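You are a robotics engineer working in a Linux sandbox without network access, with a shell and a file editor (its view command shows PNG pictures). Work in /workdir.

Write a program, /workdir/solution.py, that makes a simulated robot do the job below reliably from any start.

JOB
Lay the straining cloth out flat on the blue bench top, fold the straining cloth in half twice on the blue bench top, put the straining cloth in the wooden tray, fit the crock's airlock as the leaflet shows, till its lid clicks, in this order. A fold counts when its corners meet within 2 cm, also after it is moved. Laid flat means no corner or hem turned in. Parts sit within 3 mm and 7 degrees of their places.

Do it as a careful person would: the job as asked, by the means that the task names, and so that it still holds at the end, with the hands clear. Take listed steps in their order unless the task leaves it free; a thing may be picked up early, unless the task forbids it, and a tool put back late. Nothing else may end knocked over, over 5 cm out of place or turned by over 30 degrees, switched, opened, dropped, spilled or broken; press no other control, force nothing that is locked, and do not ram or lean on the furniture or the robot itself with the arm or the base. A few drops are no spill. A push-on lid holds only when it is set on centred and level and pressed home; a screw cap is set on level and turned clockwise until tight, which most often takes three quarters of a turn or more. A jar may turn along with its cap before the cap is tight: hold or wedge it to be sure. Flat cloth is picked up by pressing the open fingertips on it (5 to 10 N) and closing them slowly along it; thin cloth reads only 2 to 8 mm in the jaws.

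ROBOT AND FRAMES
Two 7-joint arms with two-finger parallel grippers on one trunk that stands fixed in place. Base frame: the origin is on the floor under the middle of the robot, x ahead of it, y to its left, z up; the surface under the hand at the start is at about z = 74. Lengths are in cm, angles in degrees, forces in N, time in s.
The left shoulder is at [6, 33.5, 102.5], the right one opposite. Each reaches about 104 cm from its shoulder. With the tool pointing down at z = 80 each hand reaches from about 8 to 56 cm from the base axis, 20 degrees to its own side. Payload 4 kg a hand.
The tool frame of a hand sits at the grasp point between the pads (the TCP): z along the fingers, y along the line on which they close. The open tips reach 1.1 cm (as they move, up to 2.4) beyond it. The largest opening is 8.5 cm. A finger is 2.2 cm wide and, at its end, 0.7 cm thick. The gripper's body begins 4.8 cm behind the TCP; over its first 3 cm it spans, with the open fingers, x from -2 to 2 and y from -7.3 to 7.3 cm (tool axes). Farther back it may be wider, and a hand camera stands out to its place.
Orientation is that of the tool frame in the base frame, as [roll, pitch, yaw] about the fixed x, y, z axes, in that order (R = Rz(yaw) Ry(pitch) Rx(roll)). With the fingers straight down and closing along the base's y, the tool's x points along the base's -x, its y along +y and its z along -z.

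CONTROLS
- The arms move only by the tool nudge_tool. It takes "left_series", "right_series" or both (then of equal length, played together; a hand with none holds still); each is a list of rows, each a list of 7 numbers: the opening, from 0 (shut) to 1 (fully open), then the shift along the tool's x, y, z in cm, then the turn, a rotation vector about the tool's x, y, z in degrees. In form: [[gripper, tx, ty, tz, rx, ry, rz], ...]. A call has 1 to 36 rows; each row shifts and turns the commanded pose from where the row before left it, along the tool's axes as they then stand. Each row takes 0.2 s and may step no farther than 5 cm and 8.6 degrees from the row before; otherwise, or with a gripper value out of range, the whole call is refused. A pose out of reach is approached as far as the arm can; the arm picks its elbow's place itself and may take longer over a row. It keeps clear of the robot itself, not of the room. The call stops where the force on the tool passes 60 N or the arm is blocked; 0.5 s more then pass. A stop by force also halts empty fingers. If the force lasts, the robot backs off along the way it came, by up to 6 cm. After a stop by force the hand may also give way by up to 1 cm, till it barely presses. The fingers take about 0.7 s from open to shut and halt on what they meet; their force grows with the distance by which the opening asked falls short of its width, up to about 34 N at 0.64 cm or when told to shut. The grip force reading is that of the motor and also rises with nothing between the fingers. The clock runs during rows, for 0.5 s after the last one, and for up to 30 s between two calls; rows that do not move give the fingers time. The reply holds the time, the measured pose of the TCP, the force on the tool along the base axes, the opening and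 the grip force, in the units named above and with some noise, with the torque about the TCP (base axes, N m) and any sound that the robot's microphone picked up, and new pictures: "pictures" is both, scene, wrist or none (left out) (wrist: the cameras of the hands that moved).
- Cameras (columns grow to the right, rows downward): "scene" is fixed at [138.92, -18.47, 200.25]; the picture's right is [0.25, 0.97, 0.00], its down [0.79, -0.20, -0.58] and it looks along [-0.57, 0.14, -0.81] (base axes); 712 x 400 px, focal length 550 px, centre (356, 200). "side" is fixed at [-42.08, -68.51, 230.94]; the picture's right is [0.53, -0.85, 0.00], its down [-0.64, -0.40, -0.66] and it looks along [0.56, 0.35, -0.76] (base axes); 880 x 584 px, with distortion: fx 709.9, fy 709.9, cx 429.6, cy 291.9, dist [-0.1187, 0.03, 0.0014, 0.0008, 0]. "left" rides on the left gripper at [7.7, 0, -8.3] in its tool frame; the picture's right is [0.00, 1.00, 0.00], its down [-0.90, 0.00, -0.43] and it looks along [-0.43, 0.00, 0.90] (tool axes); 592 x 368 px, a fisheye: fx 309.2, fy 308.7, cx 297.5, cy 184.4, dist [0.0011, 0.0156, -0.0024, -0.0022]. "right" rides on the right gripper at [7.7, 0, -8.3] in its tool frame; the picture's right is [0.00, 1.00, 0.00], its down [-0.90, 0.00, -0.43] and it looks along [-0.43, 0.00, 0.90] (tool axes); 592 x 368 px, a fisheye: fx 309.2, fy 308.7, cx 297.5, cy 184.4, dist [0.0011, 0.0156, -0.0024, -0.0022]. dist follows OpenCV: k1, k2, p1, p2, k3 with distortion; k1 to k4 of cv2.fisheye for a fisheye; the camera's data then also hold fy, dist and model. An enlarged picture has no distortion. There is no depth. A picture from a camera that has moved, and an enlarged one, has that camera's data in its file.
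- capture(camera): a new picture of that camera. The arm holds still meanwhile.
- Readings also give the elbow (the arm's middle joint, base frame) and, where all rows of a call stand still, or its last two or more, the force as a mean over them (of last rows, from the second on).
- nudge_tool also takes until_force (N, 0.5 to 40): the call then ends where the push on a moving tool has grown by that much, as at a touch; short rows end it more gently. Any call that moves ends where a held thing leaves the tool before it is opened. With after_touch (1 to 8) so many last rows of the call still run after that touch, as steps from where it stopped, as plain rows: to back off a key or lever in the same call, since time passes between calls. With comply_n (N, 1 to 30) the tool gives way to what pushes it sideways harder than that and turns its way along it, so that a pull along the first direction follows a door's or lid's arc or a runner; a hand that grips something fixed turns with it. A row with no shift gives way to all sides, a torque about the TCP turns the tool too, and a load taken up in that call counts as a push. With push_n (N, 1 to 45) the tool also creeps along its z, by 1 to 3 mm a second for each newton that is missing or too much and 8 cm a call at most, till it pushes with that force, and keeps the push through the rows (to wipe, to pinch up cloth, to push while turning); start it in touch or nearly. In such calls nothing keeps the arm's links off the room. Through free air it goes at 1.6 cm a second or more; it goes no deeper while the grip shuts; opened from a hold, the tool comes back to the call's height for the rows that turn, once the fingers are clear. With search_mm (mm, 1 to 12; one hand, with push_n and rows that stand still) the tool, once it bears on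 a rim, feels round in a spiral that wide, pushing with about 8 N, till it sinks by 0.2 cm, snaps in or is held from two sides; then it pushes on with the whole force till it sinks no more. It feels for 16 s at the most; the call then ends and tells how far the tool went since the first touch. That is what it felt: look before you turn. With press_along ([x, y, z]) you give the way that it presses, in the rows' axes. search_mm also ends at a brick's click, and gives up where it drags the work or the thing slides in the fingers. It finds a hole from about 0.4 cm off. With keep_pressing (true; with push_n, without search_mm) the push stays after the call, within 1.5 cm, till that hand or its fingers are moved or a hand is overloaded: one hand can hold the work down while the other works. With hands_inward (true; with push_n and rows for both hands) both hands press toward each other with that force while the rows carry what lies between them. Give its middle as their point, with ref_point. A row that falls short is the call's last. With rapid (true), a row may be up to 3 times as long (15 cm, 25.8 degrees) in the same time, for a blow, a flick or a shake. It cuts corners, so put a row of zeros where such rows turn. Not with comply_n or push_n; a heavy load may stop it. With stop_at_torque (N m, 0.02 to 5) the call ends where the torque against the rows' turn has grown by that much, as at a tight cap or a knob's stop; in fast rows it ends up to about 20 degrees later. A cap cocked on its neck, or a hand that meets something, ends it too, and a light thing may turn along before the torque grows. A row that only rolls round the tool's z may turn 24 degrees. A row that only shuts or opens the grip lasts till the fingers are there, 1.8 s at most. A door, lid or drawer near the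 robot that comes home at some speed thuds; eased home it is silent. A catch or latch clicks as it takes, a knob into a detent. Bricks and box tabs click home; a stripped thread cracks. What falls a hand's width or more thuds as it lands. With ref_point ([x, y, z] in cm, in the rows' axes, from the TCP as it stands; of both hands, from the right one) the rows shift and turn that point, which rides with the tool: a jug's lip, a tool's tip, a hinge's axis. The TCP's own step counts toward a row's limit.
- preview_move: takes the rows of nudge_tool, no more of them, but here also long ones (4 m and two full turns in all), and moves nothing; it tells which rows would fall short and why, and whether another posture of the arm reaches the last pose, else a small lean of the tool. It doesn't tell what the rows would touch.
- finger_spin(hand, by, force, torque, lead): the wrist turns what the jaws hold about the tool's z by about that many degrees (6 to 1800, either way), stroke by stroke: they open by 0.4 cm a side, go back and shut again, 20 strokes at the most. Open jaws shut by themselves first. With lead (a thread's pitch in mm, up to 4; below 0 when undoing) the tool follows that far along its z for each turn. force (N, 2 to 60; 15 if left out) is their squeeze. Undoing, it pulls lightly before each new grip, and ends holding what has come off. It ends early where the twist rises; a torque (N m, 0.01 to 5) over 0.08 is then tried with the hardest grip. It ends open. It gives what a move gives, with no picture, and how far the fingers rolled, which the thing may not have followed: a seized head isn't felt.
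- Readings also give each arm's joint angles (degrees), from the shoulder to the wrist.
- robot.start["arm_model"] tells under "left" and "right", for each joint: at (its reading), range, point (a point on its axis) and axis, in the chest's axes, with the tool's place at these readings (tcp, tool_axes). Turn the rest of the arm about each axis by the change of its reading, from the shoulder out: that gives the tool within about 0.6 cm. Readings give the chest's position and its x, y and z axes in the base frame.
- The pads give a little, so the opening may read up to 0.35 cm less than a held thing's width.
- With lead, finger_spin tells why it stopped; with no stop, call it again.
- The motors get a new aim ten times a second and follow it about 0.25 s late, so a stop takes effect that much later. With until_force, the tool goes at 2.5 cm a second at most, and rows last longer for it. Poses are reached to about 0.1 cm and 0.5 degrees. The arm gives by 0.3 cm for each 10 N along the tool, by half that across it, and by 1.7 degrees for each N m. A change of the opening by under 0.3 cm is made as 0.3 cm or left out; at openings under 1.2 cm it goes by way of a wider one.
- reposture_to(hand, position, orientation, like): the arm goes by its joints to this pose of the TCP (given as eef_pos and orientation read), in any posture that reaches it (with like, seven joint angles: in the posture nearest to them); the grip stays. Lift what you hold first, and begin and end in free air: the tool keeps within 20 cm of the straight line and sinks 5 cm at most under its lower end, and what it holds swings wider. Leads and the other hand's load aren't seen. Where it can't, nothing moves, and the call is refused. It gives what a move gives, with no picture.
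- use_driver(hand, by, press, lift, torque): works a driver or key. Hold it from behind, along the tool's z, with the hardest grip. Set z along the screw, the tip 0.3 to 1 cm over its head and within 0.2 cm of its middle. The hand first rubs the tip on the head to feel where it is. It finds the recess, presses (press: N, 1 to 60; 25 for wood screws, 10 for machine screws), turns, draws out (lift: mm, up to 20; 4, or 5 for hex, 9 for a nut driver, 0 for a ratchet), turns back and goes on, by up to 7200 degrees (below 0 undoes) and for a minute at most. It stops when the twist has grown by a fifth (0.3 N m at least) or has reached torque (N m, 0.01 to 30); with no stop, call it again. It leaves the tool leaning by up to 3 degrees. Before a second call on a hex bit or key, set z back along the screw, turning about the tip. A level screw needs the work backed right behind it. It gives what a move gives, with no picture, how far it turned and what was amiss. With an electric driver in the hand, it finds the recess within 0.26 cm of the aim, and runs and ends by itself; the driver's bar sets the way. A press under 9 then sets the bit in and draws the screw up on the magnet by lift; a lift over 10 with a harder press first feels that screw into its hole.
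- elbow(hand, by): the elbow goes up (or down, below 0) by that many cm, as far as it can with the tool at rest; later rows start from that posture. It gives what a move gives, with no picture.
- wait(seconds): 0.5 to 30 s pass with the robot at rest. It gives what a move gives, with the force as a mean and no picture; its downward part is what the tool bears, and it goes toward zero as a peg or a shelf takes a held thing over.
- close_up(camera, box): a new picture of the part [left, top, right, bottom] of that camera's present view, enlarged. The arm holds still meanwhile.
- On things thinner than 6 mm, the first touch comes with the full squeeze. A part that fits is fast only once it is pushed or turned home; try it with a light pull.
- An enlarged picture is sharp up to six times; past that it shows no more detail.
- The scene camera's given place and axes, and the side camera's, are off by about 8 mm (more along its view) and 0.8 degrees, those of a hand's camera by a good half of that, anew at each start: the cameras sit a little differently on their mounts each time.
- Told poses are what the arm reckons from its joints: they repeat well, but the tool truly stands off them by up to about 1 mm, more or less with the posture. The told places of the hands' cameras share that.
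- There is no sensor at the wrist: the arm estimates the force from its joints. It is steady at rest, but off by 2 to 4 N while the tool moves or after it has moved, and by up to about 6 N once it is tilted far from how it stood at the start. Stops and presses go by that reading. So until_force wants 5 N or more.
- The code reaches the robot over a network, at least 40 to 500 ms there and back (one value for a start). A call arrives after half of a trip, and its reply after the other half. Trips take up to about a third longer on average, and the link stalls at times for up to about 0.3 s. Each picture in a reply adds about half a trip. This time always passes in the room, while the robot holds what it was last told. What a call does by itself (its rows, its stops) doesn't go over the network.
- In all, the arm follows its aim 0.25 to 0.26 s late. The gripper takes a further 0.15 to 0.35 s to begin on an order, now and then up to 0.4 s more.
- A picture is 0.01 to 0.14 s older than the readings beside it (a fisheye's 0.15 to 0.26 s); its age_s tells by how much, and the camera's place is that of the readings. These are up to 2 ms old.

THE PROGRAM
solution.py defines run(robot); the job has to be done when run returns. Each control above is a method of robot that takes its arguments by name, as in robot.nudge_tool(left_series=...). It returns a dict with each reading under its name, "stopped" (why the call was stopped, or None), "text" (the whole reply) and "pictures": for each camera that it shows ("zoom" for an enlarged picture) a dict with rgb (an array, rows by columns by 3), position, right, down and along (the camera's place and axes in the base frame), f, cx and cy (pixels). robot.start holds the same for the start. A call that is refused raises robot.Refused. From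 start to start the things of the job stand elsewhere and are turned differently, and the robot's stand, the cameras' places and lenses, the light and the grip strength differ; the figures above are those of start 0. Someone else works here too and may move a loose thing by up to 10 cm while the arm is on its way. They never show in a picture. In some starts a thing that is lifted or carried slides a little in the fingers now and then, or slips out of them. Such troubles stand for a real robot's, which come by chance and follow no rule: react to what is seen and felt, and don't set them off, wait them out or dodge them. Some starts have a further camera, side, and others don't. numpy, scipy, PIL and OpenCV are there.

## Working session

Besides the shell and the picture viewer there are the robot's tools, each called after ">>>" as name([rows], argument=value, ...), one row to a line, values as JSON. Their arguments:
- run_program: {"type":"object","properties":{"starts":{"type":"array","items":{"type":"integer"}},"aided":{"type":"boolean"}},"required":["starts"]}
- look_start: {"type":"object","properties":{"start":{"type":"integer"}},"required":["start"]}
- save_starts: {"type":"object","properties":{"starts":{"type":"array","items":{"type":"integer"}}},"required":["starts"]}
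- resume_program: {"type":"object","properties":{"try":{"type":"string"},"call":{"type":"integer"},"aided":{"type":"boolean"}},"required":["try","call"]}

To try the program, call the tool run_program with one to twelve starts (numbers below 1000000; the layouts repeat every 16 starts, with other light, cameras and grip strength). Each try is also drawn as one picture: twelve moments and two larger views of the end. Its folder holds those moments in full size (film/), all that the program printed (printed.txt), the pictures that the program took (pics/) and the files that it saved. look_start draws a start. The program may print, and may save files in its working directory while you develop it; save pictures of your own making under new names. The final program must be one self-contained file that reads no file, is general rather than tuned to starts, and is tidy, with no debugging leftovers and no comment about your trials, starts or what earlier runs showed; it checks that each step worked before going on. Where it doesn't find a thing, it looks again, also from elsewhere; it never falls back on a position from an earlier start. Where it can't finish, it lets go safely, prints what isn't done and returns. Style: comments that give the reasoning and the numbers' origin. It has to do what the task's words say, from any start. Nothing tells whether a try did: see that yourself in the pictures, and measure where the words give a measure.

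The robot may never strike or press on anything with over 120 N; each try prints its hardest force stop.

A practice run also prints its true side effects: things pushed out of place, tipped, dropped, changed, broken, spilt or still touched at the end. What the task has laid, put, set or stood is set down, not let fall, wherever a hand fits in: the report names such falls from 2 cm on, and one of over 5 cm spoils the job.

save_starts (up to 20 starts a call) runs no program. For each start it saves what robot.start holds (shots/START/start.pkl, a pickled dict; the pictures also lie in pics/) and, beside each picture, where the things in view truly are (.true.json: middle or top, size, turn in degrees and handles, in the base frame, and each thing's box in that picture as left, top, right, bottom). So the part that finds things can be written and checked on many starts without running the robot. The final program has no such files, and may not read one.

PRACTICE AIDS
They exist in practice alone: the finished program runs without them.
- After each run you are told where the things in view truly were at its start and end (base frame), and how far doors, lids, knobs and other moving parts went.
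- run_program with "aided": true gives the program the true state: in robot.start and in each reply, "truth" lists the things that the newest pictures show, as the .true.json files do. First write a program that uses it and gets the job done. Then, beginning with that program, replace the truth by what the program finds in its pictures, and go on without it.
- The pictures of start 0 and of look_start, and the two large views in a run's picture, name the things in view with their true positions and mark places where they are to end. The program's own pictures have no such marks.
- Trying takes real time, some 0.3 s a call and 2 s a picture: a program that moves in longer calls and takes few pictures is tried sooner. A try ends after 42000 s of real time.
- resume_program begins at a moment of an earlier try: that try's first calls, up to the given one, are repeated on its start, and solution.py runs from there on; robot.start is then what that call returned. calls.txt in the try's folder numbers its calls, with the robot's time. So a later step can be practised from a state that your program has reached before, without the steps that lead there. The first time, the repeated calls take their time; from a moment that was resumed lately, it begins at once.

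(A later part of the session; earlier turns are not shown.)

View /workdir/start0/pics/000_scene.png

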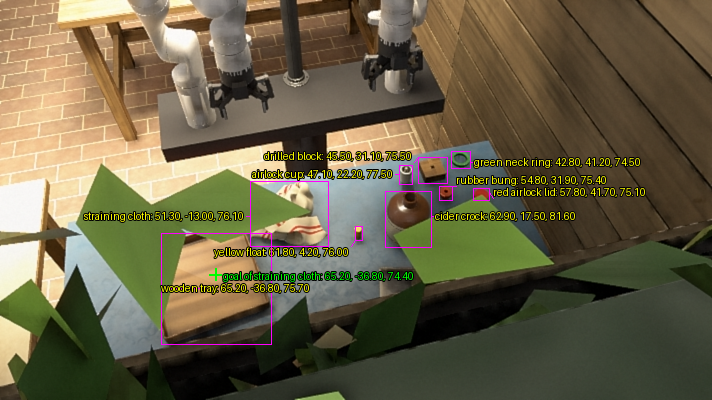

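```bash
cd /workdir; cat kin.py; cat mock.py; cat dev/base.py | head -150; ls runs/014_start3 runs/014_start3/*; cat runs/014_start3/printed.txt | cut -c1-400
```

```text
import pickle,numpy as np,math
from scipy.spatial.transform import Rotation as Rot
D=pickle.load(open('/workdir/shots/0/start.pkl','rb'))
def fk(h,q):
    m=D['arm_model'][h]; R=np.eye(3); t=np.array(D['chest position'],float); P=[];A=[]
    for a,p,dq in zip(m['axis'],m['point'],np.array(q)-m['at']):
        a=np.array(a);p=np.array(p); P.append(R@p+t); A.append(R@a)
        Q=Rot.from_rotvec(a*math.radians(dq)).as_matrix(); t=t+R@(p-Q@p); R=R@Q
    return R@m['tcp']+t,R@np.array(m['tool_axes']).T,np.array(P),np.array(A)
def ik(h,q,p,R,n=25):
    q=np.array(q,float)
    for i in range(n):
        p0,R0,P,A=fk(h,q); e=np.r_[p-p0,20*Rot.from_matrix(R@R0.T).as_rotvec()]
        J=np.r_[np.cross(A,p0-P).T,20*A.T]; Ji=J.T@np.linalg.inv(J@J.T+0.5*np.eye(6))
        g=np.r_[np.cross(A[:3],P[3]-P[:3])[:,2],0,0,0,0]*0.004
        dq=Ji@e+(np.eye(7)-Ji@J)@g; q=q+np.degrees(dq)*min(1,0.3/np.abs(dq).max())
    return q,np.linalg.norm(e)
def side(h,alpha,theta,roll):
    """fingers point alpha from +x toward the other hand, theta below level; roll 0: camera far side, 90: on top, 180: near side"""
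    s=1 if h=='right' else -1; a=math.radians(alpha*s); t=math.radians(theta)
    z=np.array([math.cos(a)*math.cos(t),math.sin(a)*math.cos(t),-math.sin(t)]); far=s*np.array([math.sin(a),-math.cos(a),0]); top=np.array([math.cos(a)*math.sin(t),math.sin(a)*math.sin(t),math.cos(t)])
    x=far*math.cos(math.radians(roll))+top*math.sin(math.radians(roll)); return np.c_[x,np.cross(z,x),z]
if __name__=='__main__':
    np.set_printoptions(precision=0,suppress=True,linewidth=200)
    import json
    c=json.load(open('start0/pics/000_side.json'))
    import cv2
    def ray(u,v,z):
        n=cv2.undistortPoints(np.array([[[u,v]]],float),np.array([[709.9,0,429.6],[0,709.9,291.9],[0,0,1]]),np.array([-0.1187,0.03,0.0014,0.0008,0]))[0,0]
        d=np.array(c['right'])*n[0]+np.array(c['down'])*n[1]+np.array(c['along']); o=np.array(c['position']); return o+d*(z-o[2])/d[2]
    for uv in ((268,515),(128,428),(487,541),(190,392),(410,555)): print(uv,ray(*uv,74))
    for h in ('left','right'):
      sg=1 if h=='left' else -1
      for edge in (33,43):
        for y0 in (-10,-20):
          for al,th in ((70,15),(70,30),(55,30)):
            for r0,r1 in ((180,0),(0,-180)):
                q=[0,20,0,90,0,70,0]; q,e=ik(h,q,np.array([45,sg*25,100.]),side(h,90,90,0),60)
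                p=np.array([edge-2,y0+sg*9,75.])
                for k in np.linspace(0,1,8): q,e=ik(h,q,np.array([45,sg*25,100.])*(1-k)+p*k,side(h,90+(al-90)*k,90+(th-90)*k,r0*k),8)
                q1,e1=ik(h,q,p,side(h,al,th,r0),30); P=fk(h,q1)[2]; q=q1
                for k in np.linspace(0,1,10): q,e=ik(h,q,p+[25*k,0,15*math.sin(math.pi*k)],side(h,al+(90-al)*k,th+(50-th)*k,r0+(r1-r0)*k),8)
                print(h[0],edge,y0,al,th,r0,q1,'wrist',P[5],'elbow',P[3],'->',q)
# dry run of solution.py against a kinematic mock: catches exceptions and refused rows
import sys,pickle,json,glob,numpy as np,os
from scipy.spatial.transform import Rotation as Rot
os.makedirs('/tmp/mock',exist_ok=True)
src=open('solution.py').read()
o=pickle.load(open('runs/004_start3/survey.pkl','rb')); d=pickle.load(open('shots/3/start.pkl','rb'))
T=[]
for q in o: T+=q.get('truth',[])
RC=dict(pickle.load(open('runs/006_start3/rec.pkl','rb'))); R11=dict(pickle.load(open('runs/011_start3/rec.pkl','rb')))
os.chdir('/tmp/mock')
class R:
    class Refused(Exception): pass
    def __init__(s):
        s.start=dict(d,truth=T); s.st=dict(s.start); s.t=0
    def nudge_tool(s,**k):
        for h in('left','right'):
            rows=k.get(h+'_series')
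            if not rows: continue
            assert len(rows)<=36; json.dumps(rows)
            p=np.array(s.st[h+'_eef_pos']); M=Rot.from_euler('xyz',s.st[h+'_orientation'],degrees=True)
            for r in rows:
                assert 0<=r[0]<=1 and np.linalg.norm(r[1:4])<=5 and np.linalg.norm(r[4:])<=8.6,r
                p=p+M.apply(r[1:4]); M=M*Rot.from_rotvec(r[4:],degrees=True)
            s.st[h+'_eef_pos']=list(np.round(p,2)); s.st[h+'_orientation']=list(M.as_euler('xyz',degrees=True)); s.st[h+'_finger_gap']=max(0.2,r[0]*8.5); n=len(rows)
        s.st['time']=round(s.st['time']+n*0.2+0.7,1); return dict(s.st)
    def capture(s,camera): return dict(s.st,pictures=RC['A'+camera]['pictures'] if camera in('left','right') else {})
    def close_up(s,camera,box):
        tag=sys._getframe(2).f_locals.get('tag',''); tag={'pass0':'heap','iron':'pass3'}.get(tag,tag)
        if tag in R11: return R11[tag]
        return dict(s.st,pictures=RC['Aleft']['pictures']|{'zoom':RC['Aleft']['pictures']['left']})
    def wait(s,seconds): return dict(s.st)
if len(sys.argv)>1: src=src.replace("log('layout'",'idx='+sys.argv[1]+";log('layout'")
if len(sys.argv)>2: T=[dict(t,tilt=90) if 'cup' in t['name'] else t for t in T]
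src=src.replace('log(\'FAILED\',key); return','pass')
g={}; exec(compile(src,'/workdir/solution.py','exec'),g); r=R(); g['run'](r); print('ok',r.st['time'])
import math, pickle
import numpy as np
import cv2
from scipy.spatial.transform import Rotation as Rot
H2=('left','right')
def rot_of(rpy):
    return Rot.from_euler('xyz', rpy, degrees=True).as_matrix()
def down(yaw=0.0, tilt=0.0):
    return (Rot.from_euler('z', yaw, degrees=True) * Rot.from_euler('y', 180 - tilt, degrees=True)).as_matrix()
def tip_len(gap):
    return float(np.interp(gap,[0,2.6,4.24,6.45,8.53],[2.4,2.38,2.22,1.79,1.09]))
LOG=open('log.txt','w')
def log(*a):
    print(*a,file=LOG); LOG.flush()
class Bot:
    def __init__(s, robot):
        s.r = robot; s.last = robot.start
        s.g = {h: min(1, s.last[h + '_finger_gap'] / 8.5) for h in H2}
        for h in H2:
            if s.g[h]<0.1: s.g[h]=0
        s.cmd = {h: s.pose(h) for h in H2}
    def pose(s, h):
        return np.array(s.last[h + '_eef_pos'], float), rot_of(s.last[h + '_orientation'])
    def path(s, plan, step=4.0, turn=7.0, **kw):
        """plan: hand -> list of waypoints (p,R,g[,n]); same count per hand"""
        rows = {h: [] for h in plan}
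        for k in range(len(next(iter(plan.values())))):
            n = 1
            for h, w in plan.items():
                p0, R0 = s.cmd[h]; w=w[k]
                p = p0 if w[0] is None else np.array(w[0], float); R = R0 if w[1] is None else w[1]
                a = np.degrees(Rot.from_matrix(R0.T @ R).magnitude())
                n = max(n, math.ceil(np.linalg.norm(p - p0) / step), math.ceil(a / turn), w[3] if len(w)>3 else 1)
            for h, w in plan.items():
                p0, R0 = s.cmd[h]; w=w[k]
                p = p0 if w[0] is None else np.array(w[0], float); R = R0 if w[1] is None else w[1]
                g = s.g[h] if w[2] is None else w[2]
                rv = Rot.from_matrix(R0.T @ R).as_rotvec() / n; Rc = R0
                for i in range(n):
                    rows[h].append([float(g), *map(float, Rc.T @ (p - p0) / n), *map(float, np.degrees(rv))])
                    Rc = Rc @ Rot.from_rotvec(rv).as_matrix()
                s.cmd[h] = (p, R); s.g[h] = g
        n = len(next(iter(rows.values())))
        pics = kw.pop('pictures', None)
        for i in range(0, n, 36):
            k2 = dict(kw)
            if pics and i + 36 >= n: k2['pictures'] = pics
            s.last = s.r.nudge_tool(**{h + '_series': r[i:i + 36] for h, r in rows.items()}, **k2)
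            s.elb=max(getattr(s,'elb',0),s.last['left_elbow'][1])
            if s.last['stopped'] or 'out of reach' in s.last['text']: break
        if s.last['stopped'] or 'push_n' in kw:
            for h in plan:
                p, R = s.pose(h)
                f = np.array(s.last[h + '_contact_force'])
                s.cmd[h] = (p - 0.04 * R[:, 2] * (f @ R[:, 2]), s.cmd[h][1] if 'push_n' in kw or 'until_force' in kw else R)
        return s.last
    def go(s, plan, tol=0.6, **kw):
        """free-air move, checked and corrected"""
        want={}
        for h,w in plan.items():
            p,R=s.cmd[h]
            for q in w:
                p=p if q[0] is None else np.array(q[0],float); R=R if q[1] is None else q[1]
            want[h]=(p,R)
        s.path(plan,**kw)
        for k in range(3):
            off={}
            for h,(p,R) in want.items():
                pm,Rm=s.pose(h); e=np.linalg.norm(pm-p); a=np.degrees(Rot.from_matrix(Rm.T@R).magnitude())
                if e>tol or a>1.5: off[h]=(e,a); s.cmd[h]=(pm,Rm)
            if not off: return True
            log('OFF',k,{h:np.round(v,2).tolist() for h,v in off.items()},s.last['stopped'],[l[:260] for l in s.last['text'].split('\n') if 'reach' in l],[s.last[h+'_joint angles'] for h in off])
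            if k==2 or s.last['stopped']: return False
            if k==1 and max(v[0] for v in off.values())>1.5:
                for h in off:
                    p,R=want[h]; azi=ang(p-31*R[:,2]-shoulder(h))
                    if s.g[h]==0 and s.last[h+'_finger_gap']>0.06: continue
                    try:
                        s.last=s.r.reposture_to(hand=h,position=p.tolist(),orientation=Rot.from_matrix(R).as_euler('xyz',degrees=True).tolist(),like=[-SIDE[h]*azi,30,0,80,0,70,SIDE[h]*wrap(azi-az_of(R))]); s.cmd[h]=(p,R); log('REPOSTURE',s.last[h+'_joint angles'])
                    except s.r.Refused as e: log('REFUSED',str(e)[:200])
            s.path({h:[(*want[h],None)] for h in off})
    def move(s, h, p, R=None, g=None, **kw):
        return s.path({h: [(p, R, g)]}, **kw)
def truth(rep):
    return {t['name'] + ('_top' if 'top' in t else ''): t for t in rep['truth']}
def st(b, tag='', hs=H2):
    r = b.last
    for h in hs:
        log(tag, h[0], 't', r['time'], r[h + '_eef_pos'], [round(x) for x in r[h + '_orientation']], 'F', r[h + '_contact_force'], 'gap', r[h + '_finger_gap'], r[h + '_gripper_force'], (r['stopped'] or '')[:60])
def cloth(rep):
    for t in rep.get('truth', []):
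        if 'cloth' in t['name']:
            return t
def cl(b, tag=''):
    for cam in ('side','scene','right'):
        if cam not in b.r.start['pictures'] and cam=='side': continue
        c=cloth(b.r.capture(camera=cam))
        if c:
            log(tag, c['own_corners'], 'top', c['top_z'], 'open', c['lies_open']); return np.array(c['own_corners'])
def project(pic, P):
    P = np.atleast_2d(P) - pic['position']
    x, y, z = P @ pic['right'], P @ pic['down'], P @ pic['along']
    if pic.get('model') == 'fisheye':
        r = np.hypot(x, y) + 1e-9; t = np.arctan2(r, z); k = pic['dist']
        s = t * (1 + k[0]*t**2 + k[1]*t**4 + k[2]*t**6 + k[3]*t**8) / r
        return np.c_[pic['cx'] + pic['f']*x*s, pic['cy'] + pic['fy']*y*s]
    return np.c_[pic['cx'] + pic['f']*x/z, pic['cy'] + pic['f']*y/z]
def hand_pic(b, h):
    p, R = b.pose(h); q = dict(f=309.2,fy=308.7,cx=297.5,cy=184.4,dist=[0,0.0156,0,0],model='fisheye')
    q['position'] = p + R @ [7.7,0,-8.3]; q['right'] = R @ [0,1,0]; q['down'] = R @ [-0.903,0,-0.43]; q['along'] = R @ [-0.43,0,0.903]
    return q
def zoom_at(b, h, P, half):
    q = hand_pic(b, h); u, v = project(q, P)[0]
    s = half / np.linalg.norm(np.array(P) - q['position']) * q['f']
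    H, W = 368,592
    box = [int(max(0,u-s)), int(max(0,v-s)), int(min(W,u+s)), int(min(H,v+s))]
    return b.r.close_up(camera=h, box=box)
def tcp_for(xy, R, gap, z):
    """TCP such that the lowest tip edge is at (xy,z)"""
    tip = R[:,2]*tip_len(gap)
    lean = R[2,0]
    low = -R[:,0]*1.1*np.clip(lean/0.1,-1,1)
    return np.array([xy[0],xy[1],z]) - tip - low
def pinch(b, spots, gap=3.4, push=7, steps=(0.75,0.5,0.25,0), z0=82):
    """spots: hand->(xy,R)"""
    g=gap/8.5
    b.path({h:[(tcp_for(xy,R,gap,z0),R,g),(tcp_for(xy,R,gap,74.6),R,g)] for h,(xy,R) in spots.items()}, step=3)
    b.path({h:[(None,None,g,6)] for h in spots}, push_n=push, press_along=[float(x) for x in next(iter(spots.values()))[1].T@[0,0,-1]]); st(b,'push',spots)
    b.path({h:[(None,None,g*k) for k in steps]+[(None,None,0,2)] for h in spots}, push_n=push, press_along=[float(x) for x in next(iter(spots.values()))[1].T@[0,0,-1]]); st(b,'shut',spots)
def ortho(pic, x0, x1, y0, y1, z=74.1, ppc=10):
    xs=np.arange(x0,x1,1/ppc); ys=np.arange(y0,y1,1/ppc)
    X,Y=np.meshgrid(xs,ys,indexing='ij')
    uv=project(pic,np.c_[X.ravel(),Y.ravel(),np.full(X.size,z)]).reshape(*X.shape,2).astype(np.float32)
    return cv2.remap(pic['rgb'],uv[...,0],uv[...,1],cv2.INTER_LINEAR,borderMode=cv2.BORDER_CONSTANT)
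runs/014_start3/calls.txt
runs/014_start3/film.png
runs/014_start3/k191_in.png
runs/014_start3/k195_grasped.png
runs/014_start3/k196_pulled.png
runs/014_start3/k200_half.png
runs/014_start3/k204_down.png
runs/014_start3/k208_free.png
runs/014_start3/log.txt
runs/014_start3/printed.txt
runs/014_start3/rec.pkl
runs/014_start3/solution.py

runs/014_start3:
calls.txt
film
film.png
k191_in.png
k195_grasped.png
k196_pulled.png
k200_half.png
k204_down.png
k208_free.png
log.txt
pics
printed.txt
rec.pkl
solution.py

runs/014_start3/film:
00_0s.png
01_17s.png
02_37s.png
03_58s.png
04_75s.png
05_86s.png
06_105s.png
07_117s.png
08_151s.png
09_179s.png
10_192s.png
11_217s.png

runs/014_start3/pics:
087_zoom.json
087_zoom.png
096_zoom.json
096_zoom.png
100_scene.json
100_scene.png
101_zoom.json
101_zoom.png
103_zoom.json
103_zoom.png
105_zoom.json
105_zoom.png
107_zoom.json
107_zoom.png
110_zoom.json
110_zoom.png
112_zoom.json
112_zoom.png
116_zoom.json
116_zoom.png
```

```bash
cd /workdir; cat runs/014_start3/log.txt | cut -c1-420; echo; cat runs/013_start3/log.txt | cut -c1-300 | head -40; echo; cat runs/012_start3/log.txt | cut -c1-260 | head -120
```

```text
slid l t 178.5 [40.03, -16.98, 76.52] [180, 0, 45] F [0.2, 3.2, 5.7] gap 0.0 18.5 
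slid r t 178.5 [63.93, -17.09, 76.67] [180, 0, 45] F [-0.1, 0.2, 3.3] gap 0.0 18.0 
LOOK turned t 184.0 [[35.0, -7.6, 74.7], [69.2, -7.4, 74.4], [69.1, -7.9, 74.1], [35.2, -7.7, 72.8]] top 75.3 open 0.51
{'name': 'straining cloth', 'centre': [51.7, -16.7, 74.1], 'corners': [[35.0, -7.6, 74.7], [34.9, -26.8, 72.7], [68.7, -27.0, 75.1], [69.2, -7.4, 74.4]], 'top_z': 75.3, 'own_corners': [[35.0, -7.6, 74.7], [69.2, -7.4, 74.4], [69.1, -7.9, 74.1], [35.2, -7.7, 72.8]], 'lies_open': 0.51}
  J pre ('l', [33, 69, 10, 134, -131, 85, 103]) ('r', [-73, 78, -40, 122, -16, 30, 53])
   in [[35.0, -7.6, 74.7], [69.2, -7.4, 74.4], [69.1, -7.9, 74.1], [35.2, -7.7, 72.8]] 75.3 l=8.50/0 r=8.50/0
faced l t 195.1 [35.69, -8.62, 75.27] [117, 0, 10] F [-3.7, 3.9, -0.1] gap 0.32 23.0 
faced r t 195.1 [35.61, -25.86, 75.23] [-116, 0, -10] F [-4.1, -7.2, 4.9] gap 0.28 22.1 
   grasped [[35.1, -7.9, 75.7], [69.2, -7.4, 74.4], [69.1, -7.9, 74.1], [34.8, -9.0, 75.0]] 75.7 l=0.32/23 r=0.28/22
s 1.25 {'left': array([ 64.95, -10.65]), 'right': array([ 64.95, -23.75])}
   pulled [[32.2, -7.8, 76.3], [66.3, -6.7, 74.4], [66.3, -7.2, 74.1], [32.0, -9.0, 75.6]] 76.3 l=0.32/22 r=0.28/23
  J pulled ('l', [38, 67, 6, 136, -138, 84, 102]) ('r', [-74, 79, -41, 129, -16, 23, 54])
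   half [[49.0, -7.8, 91.1], [66.2, -6.7, 74.4], [66.1, -7.2, 74.1], [49.0, -9.4, 91.2]] 91.2 l=0.32/22 r=0.28/22
  J half ('l', [12, 46, -8, 106, -89, 53, -42]) ('r', [-40, 50, -23, 100, -44, 68, -48])
   down [[65.3, -8.7, 77.7], [66.2, -6.7, 74.4], [66.2, -7.3, 74.1], [66.2, -9.8, 76.8]] 77.7 l=0.32/22 r=0.32/22
  J down ('l', [27, 70, 16, 51, -60, 66, -162]) ('r', [-8, 65, 5, 62, -42, 74, -140])
down l t 204.4 [65.09, -9.3, 77.02] [-142, 0, 170] F [-0.5, -0.4, 1.5] gap 0.32 22.7 
down r t 204.4 [65.16, -25.15, 76.78] [142, 0, -170] F [0.8, 0.3, 3.1] gap 0.32 22.9 
   free [[66.3, -7.5, 74.9], [66.2, -6.7, 74.4], [66.2, -7.2, 74.1], [66.2, -8.7, 76.1]] 76.2 l=2.03/0 r=1.99/0
  J upright ('l', [27, 44, 5, 54, -13, 78, -22]) ('r', [-20, 38, -20, 68, 2, 76, 3])
LOOK fold2 t 216.4 [[66.3, -7.5, 74.9], [66.2, -6.7, 74.4], [66.2, -7.2, 74.1], [66.2, -8.7, 76.1]] top 76.2 open 0.26
{'name': 'straining cloth', 'centre': [58.3, -16.5, 74.4], 'corners': [[49.8, -7.1, 75.7], [49.4, -26.8, 74.8], [66.5, -26.5, 74.5], [66.2, -6.7, 74.4]], 'top_z': 76.2, 'own_corners': [[66.3, -7.5, 74.9], [66.2, -6.7, 74.4], [66.2, -7.2, 74.1], [66.2, -8.7, 76.1]], 'lies_open': 0.26}

EDGE r=0.73/7 [56.31, -12.41, 76.66] [1.9, -0.9, 8.0] 175.8
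   shut [[59.7, 3.6, 75.5], [61.8, -26.5, 74.4], [61.5, -26.4, 74.1], [60.0, 3.8, 74.2]] 76.5 l=1.96/0 r=0.73/7
   firm r=0.45/5
   firm r=0.35/22
   lift [[60.7, 2.4, 75.0], [62.7, -24.5, 74.7], [62.5, -24.5, 74.3], [60.3, 3.2, 74.1]] 81.8 l=1.96/0 r=0.32/22
EDGE l=0.21/23 [43.42, -12.64, 76.5] [-1.5, 0.1, 7.8] 197.2
   shut [[60.3, 2.6, 75.3], [62.7, -24.7, 74.4], [62.4, -24.8, 74.1], [60.1, 3.4, 74.1]] 77.0 l=0.21/23 r=0.32/23
   hang [[58.7, -21.0, 80.1], [60.2, -23.6, 82.8], [59.9, -23.3, 81.5], [52.9, -25.4, 75.1]] 95.2 l=0.21/22 r=0.32/22
   held [[59.7, -8.7, 74.1], [61.0, -14.1, 74.3], [60.3, -11.4, 74.1], [53.2, -17.0, 75.9]] 77.6 l=0.21/22 r=0.32/22
LOOK fold2 t 212.4 [[60.6, -9.0, 74.1], [61.4, -14.5, 74.3], [61.0, -11.7, 74.1], [53.5, -16.8, 75.8]] top 77.7 open 0.28

CAL left [-0.16  0.37  0.02 -0.31  0.01  0.09] 22 266
CAL right [ 0.15  0.04  0.15 -0.03  0.14  0.  ] 15 279
layout 3 19.2
edge 38.0 yc -13.35 tray left -21.276191640301587 need -35.55
tray r t 30.5 [49.21, -50.03, 91.89] [-180, 0, -90] F [-0.3, -0.3, -2.0] gap 3.39 0.1 
LOOK pass0 t 34.3 [[50.2, 4.1, 74.1], [47.2, -5.3, 76.2], [59.1, -11.5, 74.1], [57.9, 4.8, 76.3]] top 80.6 open 0.23
 SEEN 0.24 L18.3 (1.6|5.7) (5.9|3.2) L6.4 (2.2|5.3) (4.4|3.4)
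 PASS far True U 0 shake 0
PINCH heap 0 style 1 gap0 4.0 push 7 | l=1.15/0 r=1.47/7 | l=0.32/6 r=1.29/23 dt 13.3
 taut 25.9 l=0.32/5 r=1.15/22
 laid l=0.28/4 r=1.15/23
LOOK pass1 t 76.6 [[45.5, -7.8, 74.4], [55.5, -28.0, 74.3], [76.0, -33.8, 75.2], [74.9, -3.4, 74.5]] top 80.2 open 0.64
 SEEN 0.67 L30.6 (4.6|3.8) (6.0|5.7) L28.7 (0.2|0.2) (1.4|5.6)
 PASS far False U 1 shake 1
PINCH corner 0 style 1 gap0 4.0 push 7 | l=1.05/0 r=1.12/0 | l=0.17/2 r=0.32/4 dt 9.5
OFF 0 {'left': [42.35, 44.38], 'right': [38.08, 32.52]} stopped in row 3 (left hand): the held thing left the tool; the commanded pose is now the measured one [] [[50.1, 57.2, -0.3, 57.4, 15.3, 70.8, -115.8], [-8.6, 40.1, -25.2, 101.5, 42.1, 34.9, -63.3]]
LOST l=0.00/0 r=0.28/4
LOOK pass2 t 104.6 [[46.1, -7.6, 74.3], [53.5, -22.7, 75.2], [75.8, -34.0, 74.8], [75.0, -3.4, 74.5]] top 79.7 open 0.61
 SEEN 0.64 L30.3 (4.7|3.6) (1.4|0.8) L22.6 (0.5|0.3) (6.2|12.1)
 PASS far True U 1 shake 1
PINCH corner 0 style 0 gap0 4.0 push 7 | l=0.28/10 r=0.00/19 | l=0.28/16 r=0.00/18 dt 5.7
PINCH corner 1 style 0 gap0 4.8 push 8 | r=0.32/9 | r=0.28/22 dt 5.8
 taut 24.7 l=0.28/15 r=0.24/22
 laid l=0.28/15 r=0.24/23
OFF 0 {'left': [0.97, 0.98]} None [] [[-4.8, -4.2, -3.7, 106.6, -0.8, 66.7, 1.0]]
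LOOK pass3 t 154.7 [[46.0, 7.9, 74.2], [39.6, -26.0, 74.1], [78.0, -26.0, 74.8], [75.6, 1.1, 74.9]] top 77.0 open 0.88
 SEEN 0.93 L34.5 (0.2|0.1) (0.1|0.4) L31.3 (3.6|4.4) (1.6|2.5)
 PASS far False U 1 shake 1
PINCH corner 0 style 0 gap0 4.0 push 7 | l=0.07/23 r=0.28/4 | l=0.07/23 r=0.24/18 dt 5.7
OFF 0 {'left': [20.04, 36.07], 'right': [20.51, 22.9]} stopped in row 10 (left hand): the held thing left the tool; the commanded pose is now the measured one [] [[35.7, 42.1, 4.7, 51.3, 3.3, 76.6, -77.7], [-15.6, 35.0, -42.3, 73.5, 27.8, 70.9, -71.7]]
LOST l=0.00/18 r=0.24/17
LOOK pass4 t 179.1 [[48.0, -22.4, 74.1], [53.7, -25.8, 74.3], [80.0, -27.3, 74.1], [69.7, -3.0, 74.9]] top 79.0 open 0.5
 SEEN 0.52 L30.5 (3.8|3.8) (0.7|3.9) L11.8 (0.6|0.4) (5.2|7.2)
 PASS far True U 1 shake 1
PINCH corner 0 style 0 gap0 4.0 push 7 | l=0.38/6 r=0.32/22 | l=0.28/22 r=0.32/22 dt 5.4
 taut 20.8 l=0.28/22 r=0.32/23
 laid l=0.28/22 r=0.32/22
LOOK pass5 t 217.6 [[44.7, 5.7, 74.1], [42.9, -28.3, 74.1], [79.4, -27.4, 74.3], [73.4, -0.8, 75.0]] top 76.3 open 0.82
 SEEN 0.86 L33.0 (0.2|0.3) (0.8|0.2) L29.4 (4.9|3.3) (0.6|2.2)
FLAT False 5 -16.6
```

View /workdir/runs/014_start3/film.png

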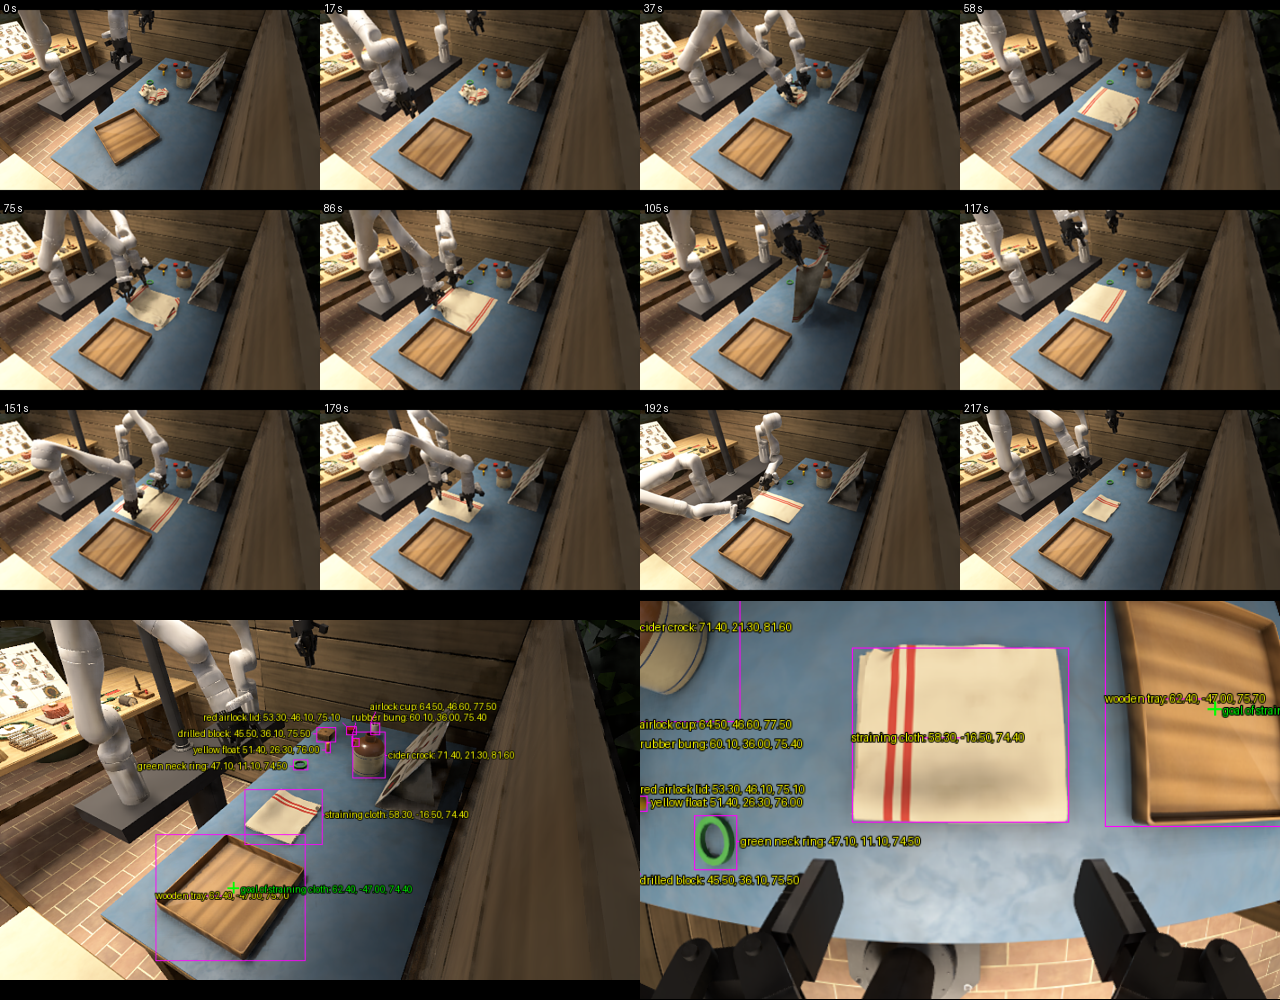

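```bash
cd /workdir; ls -lt *.py /tmp/*.py 2>/dev/null | head -20; for f in $(ls -t /tmp/*.py | head -6); do echo "#### $f"; cat $f; done | cut -c1-260 | head -150
```

```text
-rw-r--r-- 1 agent agent  1660 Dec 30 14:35 /tmp/l.py
-rw-r--r-- 1 agent agent   656 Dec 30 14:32 /tmp/l2.py
-rw-r--r-- 1 agent agent  1251 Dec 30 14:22 dv.py
-rw-r--r-- 1 agent agent   775 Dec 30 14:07 /tmp/fc3.py
-rw-r--r-- 1 agent agent  3260 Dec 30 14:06 /tmp/fc2.py
-rw-r--r-- 1 agent agent  2907 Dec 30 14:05 /tmp/fc.py
-rw-r--r-- 1 agent agent 31120 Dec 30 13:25 solution.py
-rw-r--r-- 1 agent agent   621 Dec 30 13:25 /tmp/c2.py
-rw-r--r-- 1 agent agent  1159 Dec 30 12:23 chk.py
-rw-r--r-- 1 agent agent  2845 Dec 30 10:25 kin.py
-rw-r--r-- 1 agent agent  2141 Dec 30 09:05 mock.py
-rw-r--r-- 1 agent agent  1174 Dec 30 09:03 t3.py
-rw-r--r-- 1 agent agent  1583 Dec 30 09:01 t2.py
-rw-r--r-- 1 agent agent   438 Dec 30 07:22 sum7.py
-rw-r--r-- 1 agent agent   902 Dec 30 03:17 show.py
-rw-r--r-- 1 agent agent  1317 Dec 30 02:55 t1.py
-rw-r--r-- 1 agent agent   816 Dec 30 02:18 mont.py
#### /tmp/l.py
from dv import *
import time
np.set_printoptions(precision=1,suppress=True,linewidth=200)
ims=[];lab=[]
for s in (0,1,3,4,5,8,11,14):
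    R,T,E=old('012',s); tb=T['blue bench top_top']['top']; e=tb[0]-34.8
    NAMES={'crock':'cider crock','ring':'green neck ring','lid':'red airlock lid','block':'drilled block','bung':'rubber bung','cup':'airlock cup','float':'yellow float'}
    posts=posts_of({n:np.array(T[m]['centre'][:2]) for n,m in NAMES.items()})
    for t,r in R:
        if t.startswith('pass'):
            d=r['pictures']['zoom']; c=truth(r)['straining cloth']; t0=time.time()
            P=Plan(Picture(d,pose_of(d),E['right']),c['centre'],27,74.1)
            x,y=np.moveaxis(P.points,-1,0)
            m=cloth_mask(P,(x>e+0.3)&~P.hidden_by(posts)&~((x>e+42)&(y>tb[1]+6)))
            if m is None: print(s,t,'none'); continue
            C=Cloth(P,m,e); im=P.rgb.copy(); px=lambda p:tuple(((p-P.origin)*10).astype(int)[::-1].tolist())
            for p in C.rim[::3]: cv2.circle(im,px(p),1,(0,0,0),-1)
            if C.open>=0.5:
                o=C.outline(WHOLE)
                for k in range(4): cv2.line(im,px(o.corners[k]),px(o.corners[k-1]),(0,255,0),2)
                tc=np.array(c['own_corners'])[:,:2]
                print(s,t,'%.2f %.2f'%(c['lies_open'],C.open),o.angle,o.size,'gaps',o.gaps,'true',distance(o.corners[:,None],tc).min(1),'sides',sides_of(o),'spill %.1f'%o.spill,'%.1fs'%(time.time()-t0))
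            else:
                E_=C.hem_ends()
                for p,u in E_ or []: cv2.circle(im,px(p),10,(255,0,255),3)
            ims.append(show(im)); lab.append('%d %s %.2f'%(s,t,C.open))
mont(ims,8,'v/a.png',0.277,lab)
#### /tmp/l2.py
from dv import *
np.set_printoptions(precision=2,suppress=True,linewidth=200)
for dp in (0,0.08,0.15):
  for s,tag in ((9,'bung_held'),(2,'bung_held'),(13,'bung_held'),(2,'cup_seat'),(9,'cup_seat'),(13,'bung_bench')):
    R,T,E=old('012',s); r=dict(R)[tag]; tt=truth(r)['rubber bung']; top=np.r_[tt['centre'][:2],tt['foot_top_z'][1]]
    d=r['pictures']['zoom']; P=Picture(d,pose_of(d),E['left']); sq=P.pose.R[:,1]*('held' in tag)
    c=find_round(P,top,[(1.8,0),(0.51,dp),(1.8,1.2)],0.8,0.8,squeezed=sq); c0=find_round(P,top,[(1.8,0),(0.51,dp),(1.8,1.2)],0.8,squeezed=sq); print(dp,s,tag,c.centre-top,round(c.support,2),c0.centre-top,round(c0.support,2))
#### /tmp/fc3.py
exec(open('/tmp/fc2.py').read().split("if __name__")[0])
d,F=pickle.load(open('/tmp/fc.pkl','rb')); E0=[];E1=[]
for i in range(16):
    f='runs/012_start%d/rec.pkl'%i
    if not glob.glob(f): continue
    RC=dict(pickle.load(open(f,'rb'))); e0=[];e1=[]
    for k in range(5):
        r=RC['cal%dleft'%k]; pic=r['pictures']['left']; T=truth(r)
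        for key in ('ring',):
            P=PART[key]
            if P['name'] not in T: continue
            c=np.r_[T[P['name']]['centre'][:2],74+P['h']]
            a,s=circle_fit(corrected(pic,F[2*i]),c,P['rings'],1.0); a0,s0=circle_fit(pic,c,P['rings'],1.3)
            if s>0.5: e1.append((a-c)[:2]); e0.append((a0-c)[:2])
    print(i,F[2*i],np.array(e1).ravel()); E0+=e0;E1+=e1
print(np.std(E0,0),np.std(E1,0),np.mean(E1,0))
#### /tmp/fc2.py
exec(open('/tmp/fc.py').read().split("def outline")[0])
def outline(d):
    g,t,zt,h1,h2,g2=d; P=[];Q=[];ID=[]
    for s in (1,-1):
        ring=[(h1,g+t,zt-1.0),(h1,g+t,zt),(h1,g,zt),(-h2,g,zt),(-h2,g2,zt-3.5)]
        for e,(a,b) in enumerate(zip(ring,ring[1:])):
            a=np.array(a)*[1,s,1]; b=np.array(b)*[1,s,1]
            for k in np.linspace(0.2,0.8,(5,6,12,16)[e]): P.append(a+(b-a)*k); Q.append(unit(b-a)*0.05*s); ID.append(e)
    return np.array(P),np.array(Q),np.array(ID)
SIG=np.array([.3,.3,.4,.3,.3,.3])
def fcal(pic,p,R,d,fix=None):
    L=cv2.GaussianBlur(np.log(pic['rgb'].astype(np.float32).max(2)+15),(0,0),0.8)
    P,Q,ID=outline(d); P=p+P@R.T; Q=Q@R.T
    uv=project(pic,P); t=project(pic,P+Q)-uv; t/=np.linalg.norm(t,axis=1)[:,None]; n=np.c_[-t[:,1],t[:,0]]
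    def rise(uv,w): 
        f=lambda q:ndi.map_coordinates(L,[q[...,1],q[...,0]],order=1,mode='nearest')
        return f(uv+n*w)-f(uv-n*w)
    best=(0,fix)
    if fix is None:
      for dz in np.arange(-1.6,1.61,0.2):
        for roll in (-0.7,0.7):
            g=np.arange(-1.3,1.31,0.07); D=np.stack(np.meshgrid(g,g),-1).reshape(-1,2); A=axes(pic)
            q=corrected(pic,np.array([0,0,dz,0,0,roll])); X=(P[None]-(D@A[:,:2].T)[:,None]).reshape(-1,3)
            s=np.clip(rise(project(q,X).reshape(len(D),-1,2),2.5),-0.3,0.4).mean(1)
            if s.max()>best[0]: best=(s.max(),np.r_[D[s.argmax()],dz,0,0,roll])
    fix=best[1]
    for reach in (4,3):
        uv=project(corrected(pic,fix),P); dd=np.arange(-reach,reach+0.01,0.1); L=np.exp(L) if reach==4 else L; r=rise(uv+dd[:,None,None]*n,0.7); e=uv+dd[r.argmax(0)][:,None]*n; w=r.max(0)>8
        res=lambda f:((project(corrected(pic,f),P)-e)*n).sum(1)
        fix=least_squares(lambda f:np.r_[res(f)*w/2,f/SIG],fix,loss='soft_l1').x
    return fix,best[0],e,n,w,ID
if __name__=='__main__':
  S=[]
  for i in range(16):
    D=pickle.load(open('shots/%d/start.pkl'%i,'rb')); f='runs/012_start%d/rec.pkl'%i; RC=dict(pickle.load(open(f,'rb'))) if glob.glob(f) else {}
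    for h in H2:
        pic=dict(D['pictures'][h])
        if RC: pic['rgb']=np.median([RC['cal%d'%k+h]['pictures'][h]['rgb'] for k in range(5)],0).astype(np.uint8)
        A=axes(pic); R=A@np.c_[[0,1,0],[-0.9026,0,-0.4305],[-0.4305,0,0.9026]].T
        S.append([pic,np.array(D[h+'_eef_pos']),rot_of(D[h+'_orientation']),None])
  d=np.array([4.26,0.7,1.1,1.1,1.1,4.26])
  for it in range(3):
    O=[fcal(pic,p,R,d,None if it<2 else f) for pic,p,R,f in S]
    def res(x):
        P=outline(np.r_[x[:3],1.1,x[4:6]])[0]; r=[]
        for k,((pic,p,R,_),o) in enumerate(zip(S,O)):
            f=x[6+6*k:12+6*k]; r+=[((project(corrected(pic,f),p+P@R.T)-o[2])*o[3]).sum(1)*o[4]/0.7,f/SIG]
        r[-1]=r[-1]+0; return np.concatenate(r)
    from scipy.sparse import lil_matrix
    m=len(O[0][2])+6; J=lil_matrix((m*len(S),6+6*len(S))); J[:,:6]=1
    for k in range(len(S)): J[k*m:k*m+m,6+6*k:12+6*k]=1
    x=least_squares(res,np.r_[d,np.concatenate([o[0] for o in O])],loss='soft_l1',jac_sparsity=J).x; d=np.r_[x[:3],1.1,x[4:6]]; F=x[6:].reshape(-1,6)
    for s,f in zip(S,F): s[3]=f
    r=res(x).reshape(len(S),m)[:,:-6]*0.7
    print(it,d,F.mean(0),F.std(0),np.median(abs(r),1)); print(np.median(r,0))
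  pickle.dump((d,F),open('/tmp/fc.pkl','wb'))
#### /tmp/fc.py
import pickle,glob,sys,time
sys.path.insert(0,'/workdir')
exec(open('dev/base.py').read().replace("open('log.txt','w')","None")+open('dev/lib2.py').read()+open('dev/cal.py').read()+open('dev/lib3.py').read()+open('dev/air.py').read())
from mont import mont
np.set_printoptions(precision=2,suppress=True,linewidth=200)
def outline(gap,zt=1.1,hw=1.1,t=0.7):
    P=[];Q=[];ID=[]
    for s in (1,-1):
        g=gap/2; ring=[(hw,g+t,zt-1.6),(hw,g+t,zt),(hw,g,zt),(-hw,g,zt),(-hw,g,zt-3.4)]
        for e,(a,b) in enumerate(zip(ring,ring[1:])):
            a=np.array(a)*[1,s,1]; b=np.array(b)*[1,s,1]
            for k in np.linspace(0.15,0.85,10): P.append(a+(b-a)*k); Q.append(unit(b-a)*0.05*s); ID.append(e)
    return np.array(P),np.array(Q),np.array(ID)
def fcal(pic,p,R,gap,**kw):
    L=cv2.GaussianBlur(np.log(pic['rgb'].astype(np.float32).max(2)+15),(0,0),0.8)
    P,Q,ID=outline(gap,**kw); P=p+P@R.T; Q=Q@R.T
    uv=project(pic,P); t=project(pic,P+Q)-uv; t/=np.linalg.norm(t,axis=1)[:,None]; n=np.c_[-t[:,1],t[:,0]]
    def rise(uv,w): 
        f=lambda q:ndi.map_coordinates(L,[q[...,1],q[...,0]],order=1,mode='nearest')
        return f(uv+n*w)-f(uv-n*w)
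    def cost(f): return -np.clip(rise(project(corrected(pic,f),P),2.0),-0.3,0.5).mean()
    best=None
    for dz in np.arange(-1.2,1.21,0.2):
        for roll in (-1,0,1):
            g=np.arange(-1.3,1.31,0.07); D=np.stack(np.meshgrid(g,g),-1).reshape(-1,2); A=axes(pic)
            q=corrected(pic,np.array([0,0,dz,0,0,roll])); X=(P[None]-(D@A[:,:2].T)[:,None]).reshape(-1,3)
            s=np.clip(rise(project(q,X).reshape(len(D),-1,2),2.0),-0.3,0.5).mean(1)
            if best is None or s.max()>best[0]: best=(s.max(),np.r_[D[s.argmax()],dz,0,0,roll])
    fix=best[1]
    for reach in (4,2.5,1.5):
        uv=project(corrected(pic,fix),P); d=np.arange(-reach,reach+0.01,0.1); r=rise(uv+d[:,None,None]*n,0.7); e=uv+d[r.argmax(0)][:,None]*n; w=r.max(0)>0.1
        res=lambda f:((project(corrected(pic,f),P)-e)*n).sum(1)
        fix=least_squares(lambda f:np.r_[res(f)*w/0.6,f/[.3,.3,.4,.3,.3,.3]],fix,loss='soft_l1').x
    return fix,best[0],res(fix),ID,project(corrected(pic,fix),P)
if __name__=='__main__':
  F=[];E=[];ims=[]
  for i in range(16):
    D=pickle.load(open('shots/%d/start.pkl'%i,'rb'))
    for h in H2:
```

```bash
cd /workdir; sed -n '/^PART/,$p' runs/012_start2/log.txt | cut -c1-250 | head -90; grep -h "PART\|LYING" runs/012_start7/log.txt | cut -c1-250
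```

```text
PART ring cost 0.1 lean 10 az 30 az2 0 t 24.9
 bench fit [-0.25 -0.29  0.  ] 0.79 [-0.35 -0.35 -0.4 ] 0.91
 grip l=5.65/41 [-1.7, 0.2, -1.0]
 carried l=5.65/42
 held fit [-0.2  -0.21 -0.5 ] 0.79 [ 0.17 -0.28  0.  ] 0.52 true [ 0.37  0.02 -0.48] 0 [91.7, 92.8] e [69.23 15.78 92.78]
 seat fit [-0.61 -0.21  0.  ] 0.7 [-0.69 -0.24 -0.6 ] 0.88
 aim off [0.07 0.03]
 down 1.11 [2.4, -1.3, -1.7] l=5.65/42 left joints allow a turn about the tool's z of: [210.0, -170.0] / stopped in row 11 (left hand): the force on the tool changed by as much as was asked; the commanded pose now lies on the row's line, as far along
 in [74.2 15.8 88.7] 9 [87.6, 89.8] [74.3, 15.8, 81.6]
 set [74.4 15.7 87.3] 0 [86.8, 87.9] [74.3, 15.8, 81.6]
PART bung cost 0.1 lean 10 az -15 az2 -15 t 44.7
 bench fit [-0.41 -0.1   0.  ] 0.91 [-0.53 -0.07 -0.4 ] 0.94
 grip l=3.28/22 [-2.2, -1.0, -1.1]
 carried l=3.28/22
 held fit [-0.25 -0.09 -0.6 ] 0.65 [-0.08 -0.16  0.  ] 0.48 true [ 0.38 -0.07 -1.4 ] 2 [91.7, 94.6] e [69.22 17.17 94.5 ]
 seat fit [-0.62 -0.08  0.  ] 0.78 [-0.67 -0.09 -0.5 ] 0.9
 aim off [ 0.27 -0.07]
 down 0.90 [0.5, -1.5, 0.3] l=3.28/22 left joints allow a turn about the tool's z of: [200.0, -180.0] / stopped in row 10 (left hand): the force on the tool changed by as much as was asked; the commanded pose now lies on the row's line, as far along 
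 push 12 1.70 [-1.7, 0.9, 10.6] left joints allow a turn about the tool's z of: [200.0, -180.0]
 push 22 1.72 [-5.4, 1.9, 21.4] left joints allow a turn about the tool's z of: [200.0, -190.0]
 in [74.3 15.8 89. ] 0 [87.6, 90.4] [74.3, 15.8, 81.6]
 set [74.3 15.8 89. ] 0 [87.6, 90.4] [74.3, 15.8, 81.6]
OFF 0 {'left': [0.45, 0.51]} None [] [[5.7, 56.6, -26.4, 41.9, 22.8, 74.7, -8.0]]
OFF 1 {'left': [0.37, 0.36]} None [] [[6.4, 57.5, -25.9, 39.6, 22.9, 76.4, -8.0]]
 press 10 tip z 90.35 [-6.5, 1.7, 10.4] left joints allow a turn about the tool's z of: [190.0, -180.0]
 press 25 tip z 90.34 [-10.2, 2.7, 24.7] left joints allow a turn about the tool's z of: [190.0, -180.0]
 press 40 tip z 90.32 [-14.7, 4.0, 40.2] left joints allow a turn about the tool's z of: [190.0, -180.0]
 press 45 tip z 90.36 [-5.3, 0.5, 2.8] left joints allow a turn about the tool's z of: [190.0, -180.0] / stops so far: 1 / stopped in row 8 (left hand): the arm was blocked (hand on something outside); the commanded pose is now the measured one
 pressed [74.4 15.8 89. ] 0 [87.6, 90.4] [74.3, 15.8, 81.6]
OFF 0 {'left': [0.62, 1.31]} None [] [[46.0, 16.0, 11.6, 126.0, 37.6, 20.5, -69.2]]
LYING 174.1835257661992 [46.37747862 15.0789134 ] 3.995511529436197 -2.9703069373135933 {'name': 'airlock cup', 'centre': [50.2, 14.8, 75.7], 'size': [3.4, 3.4, 7.0], 'yaw': 83.0, 'tilt': 90, 'foot_top_z': [73.4, 78.1]}
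PART cup cost 0.2 lean 30 az -5.816474233800799 az2 0 t 90.2
 grip l=3.32/33 [-1.3, 0.5, 1.8]
 carried l=3.32/33
 held fit [ 0.12 -0.14 -0.6 ] 0.93 [-0.28 -0.08  0.  ] 0.56 true [ 0.03  0.02 -2.6 ] 1 [93.2, 100.3] e [65.37 15.78 99.3 ]
 seat fit [-0.43 -0.17  0.  ] 0.78 [-0.07 -0.16 -0.5 ] 0.86
 aim off [-0.05  0.03]
 down 0.39 [-4.4, -0.7, 4.9] l=3.32/33 left joints allow a turn about the tool's z of: [350.0, -340.0] / stops so far: 1 / stopped in row 8 (left hand): the force on the tool changed by as much as was asked; the commanded pose now lies on the row's l
 push 12 0.40 [-5.9, -0.8, 11.3] left joints allow a turn about the tool's z of: [350.0, -340.0] / stops so far: 1
 push 22 0.42 [-7.9, 0.0, 21.8] left joints allow a turn about the tool's z of: [350.0, -340.0] / stops so far: 1
 in [74.  15.7 93.9] 0 [90.4, 97.4] [74.3, 15.7, 81.6]
 set [81.9 12.6 75.7] 90 [73.4, 78.1] [74.3, 15.7, 81.6]
FAILED cup
PART ring cost 0.1 lean 10 az -45 az2 0 t 27.7
```

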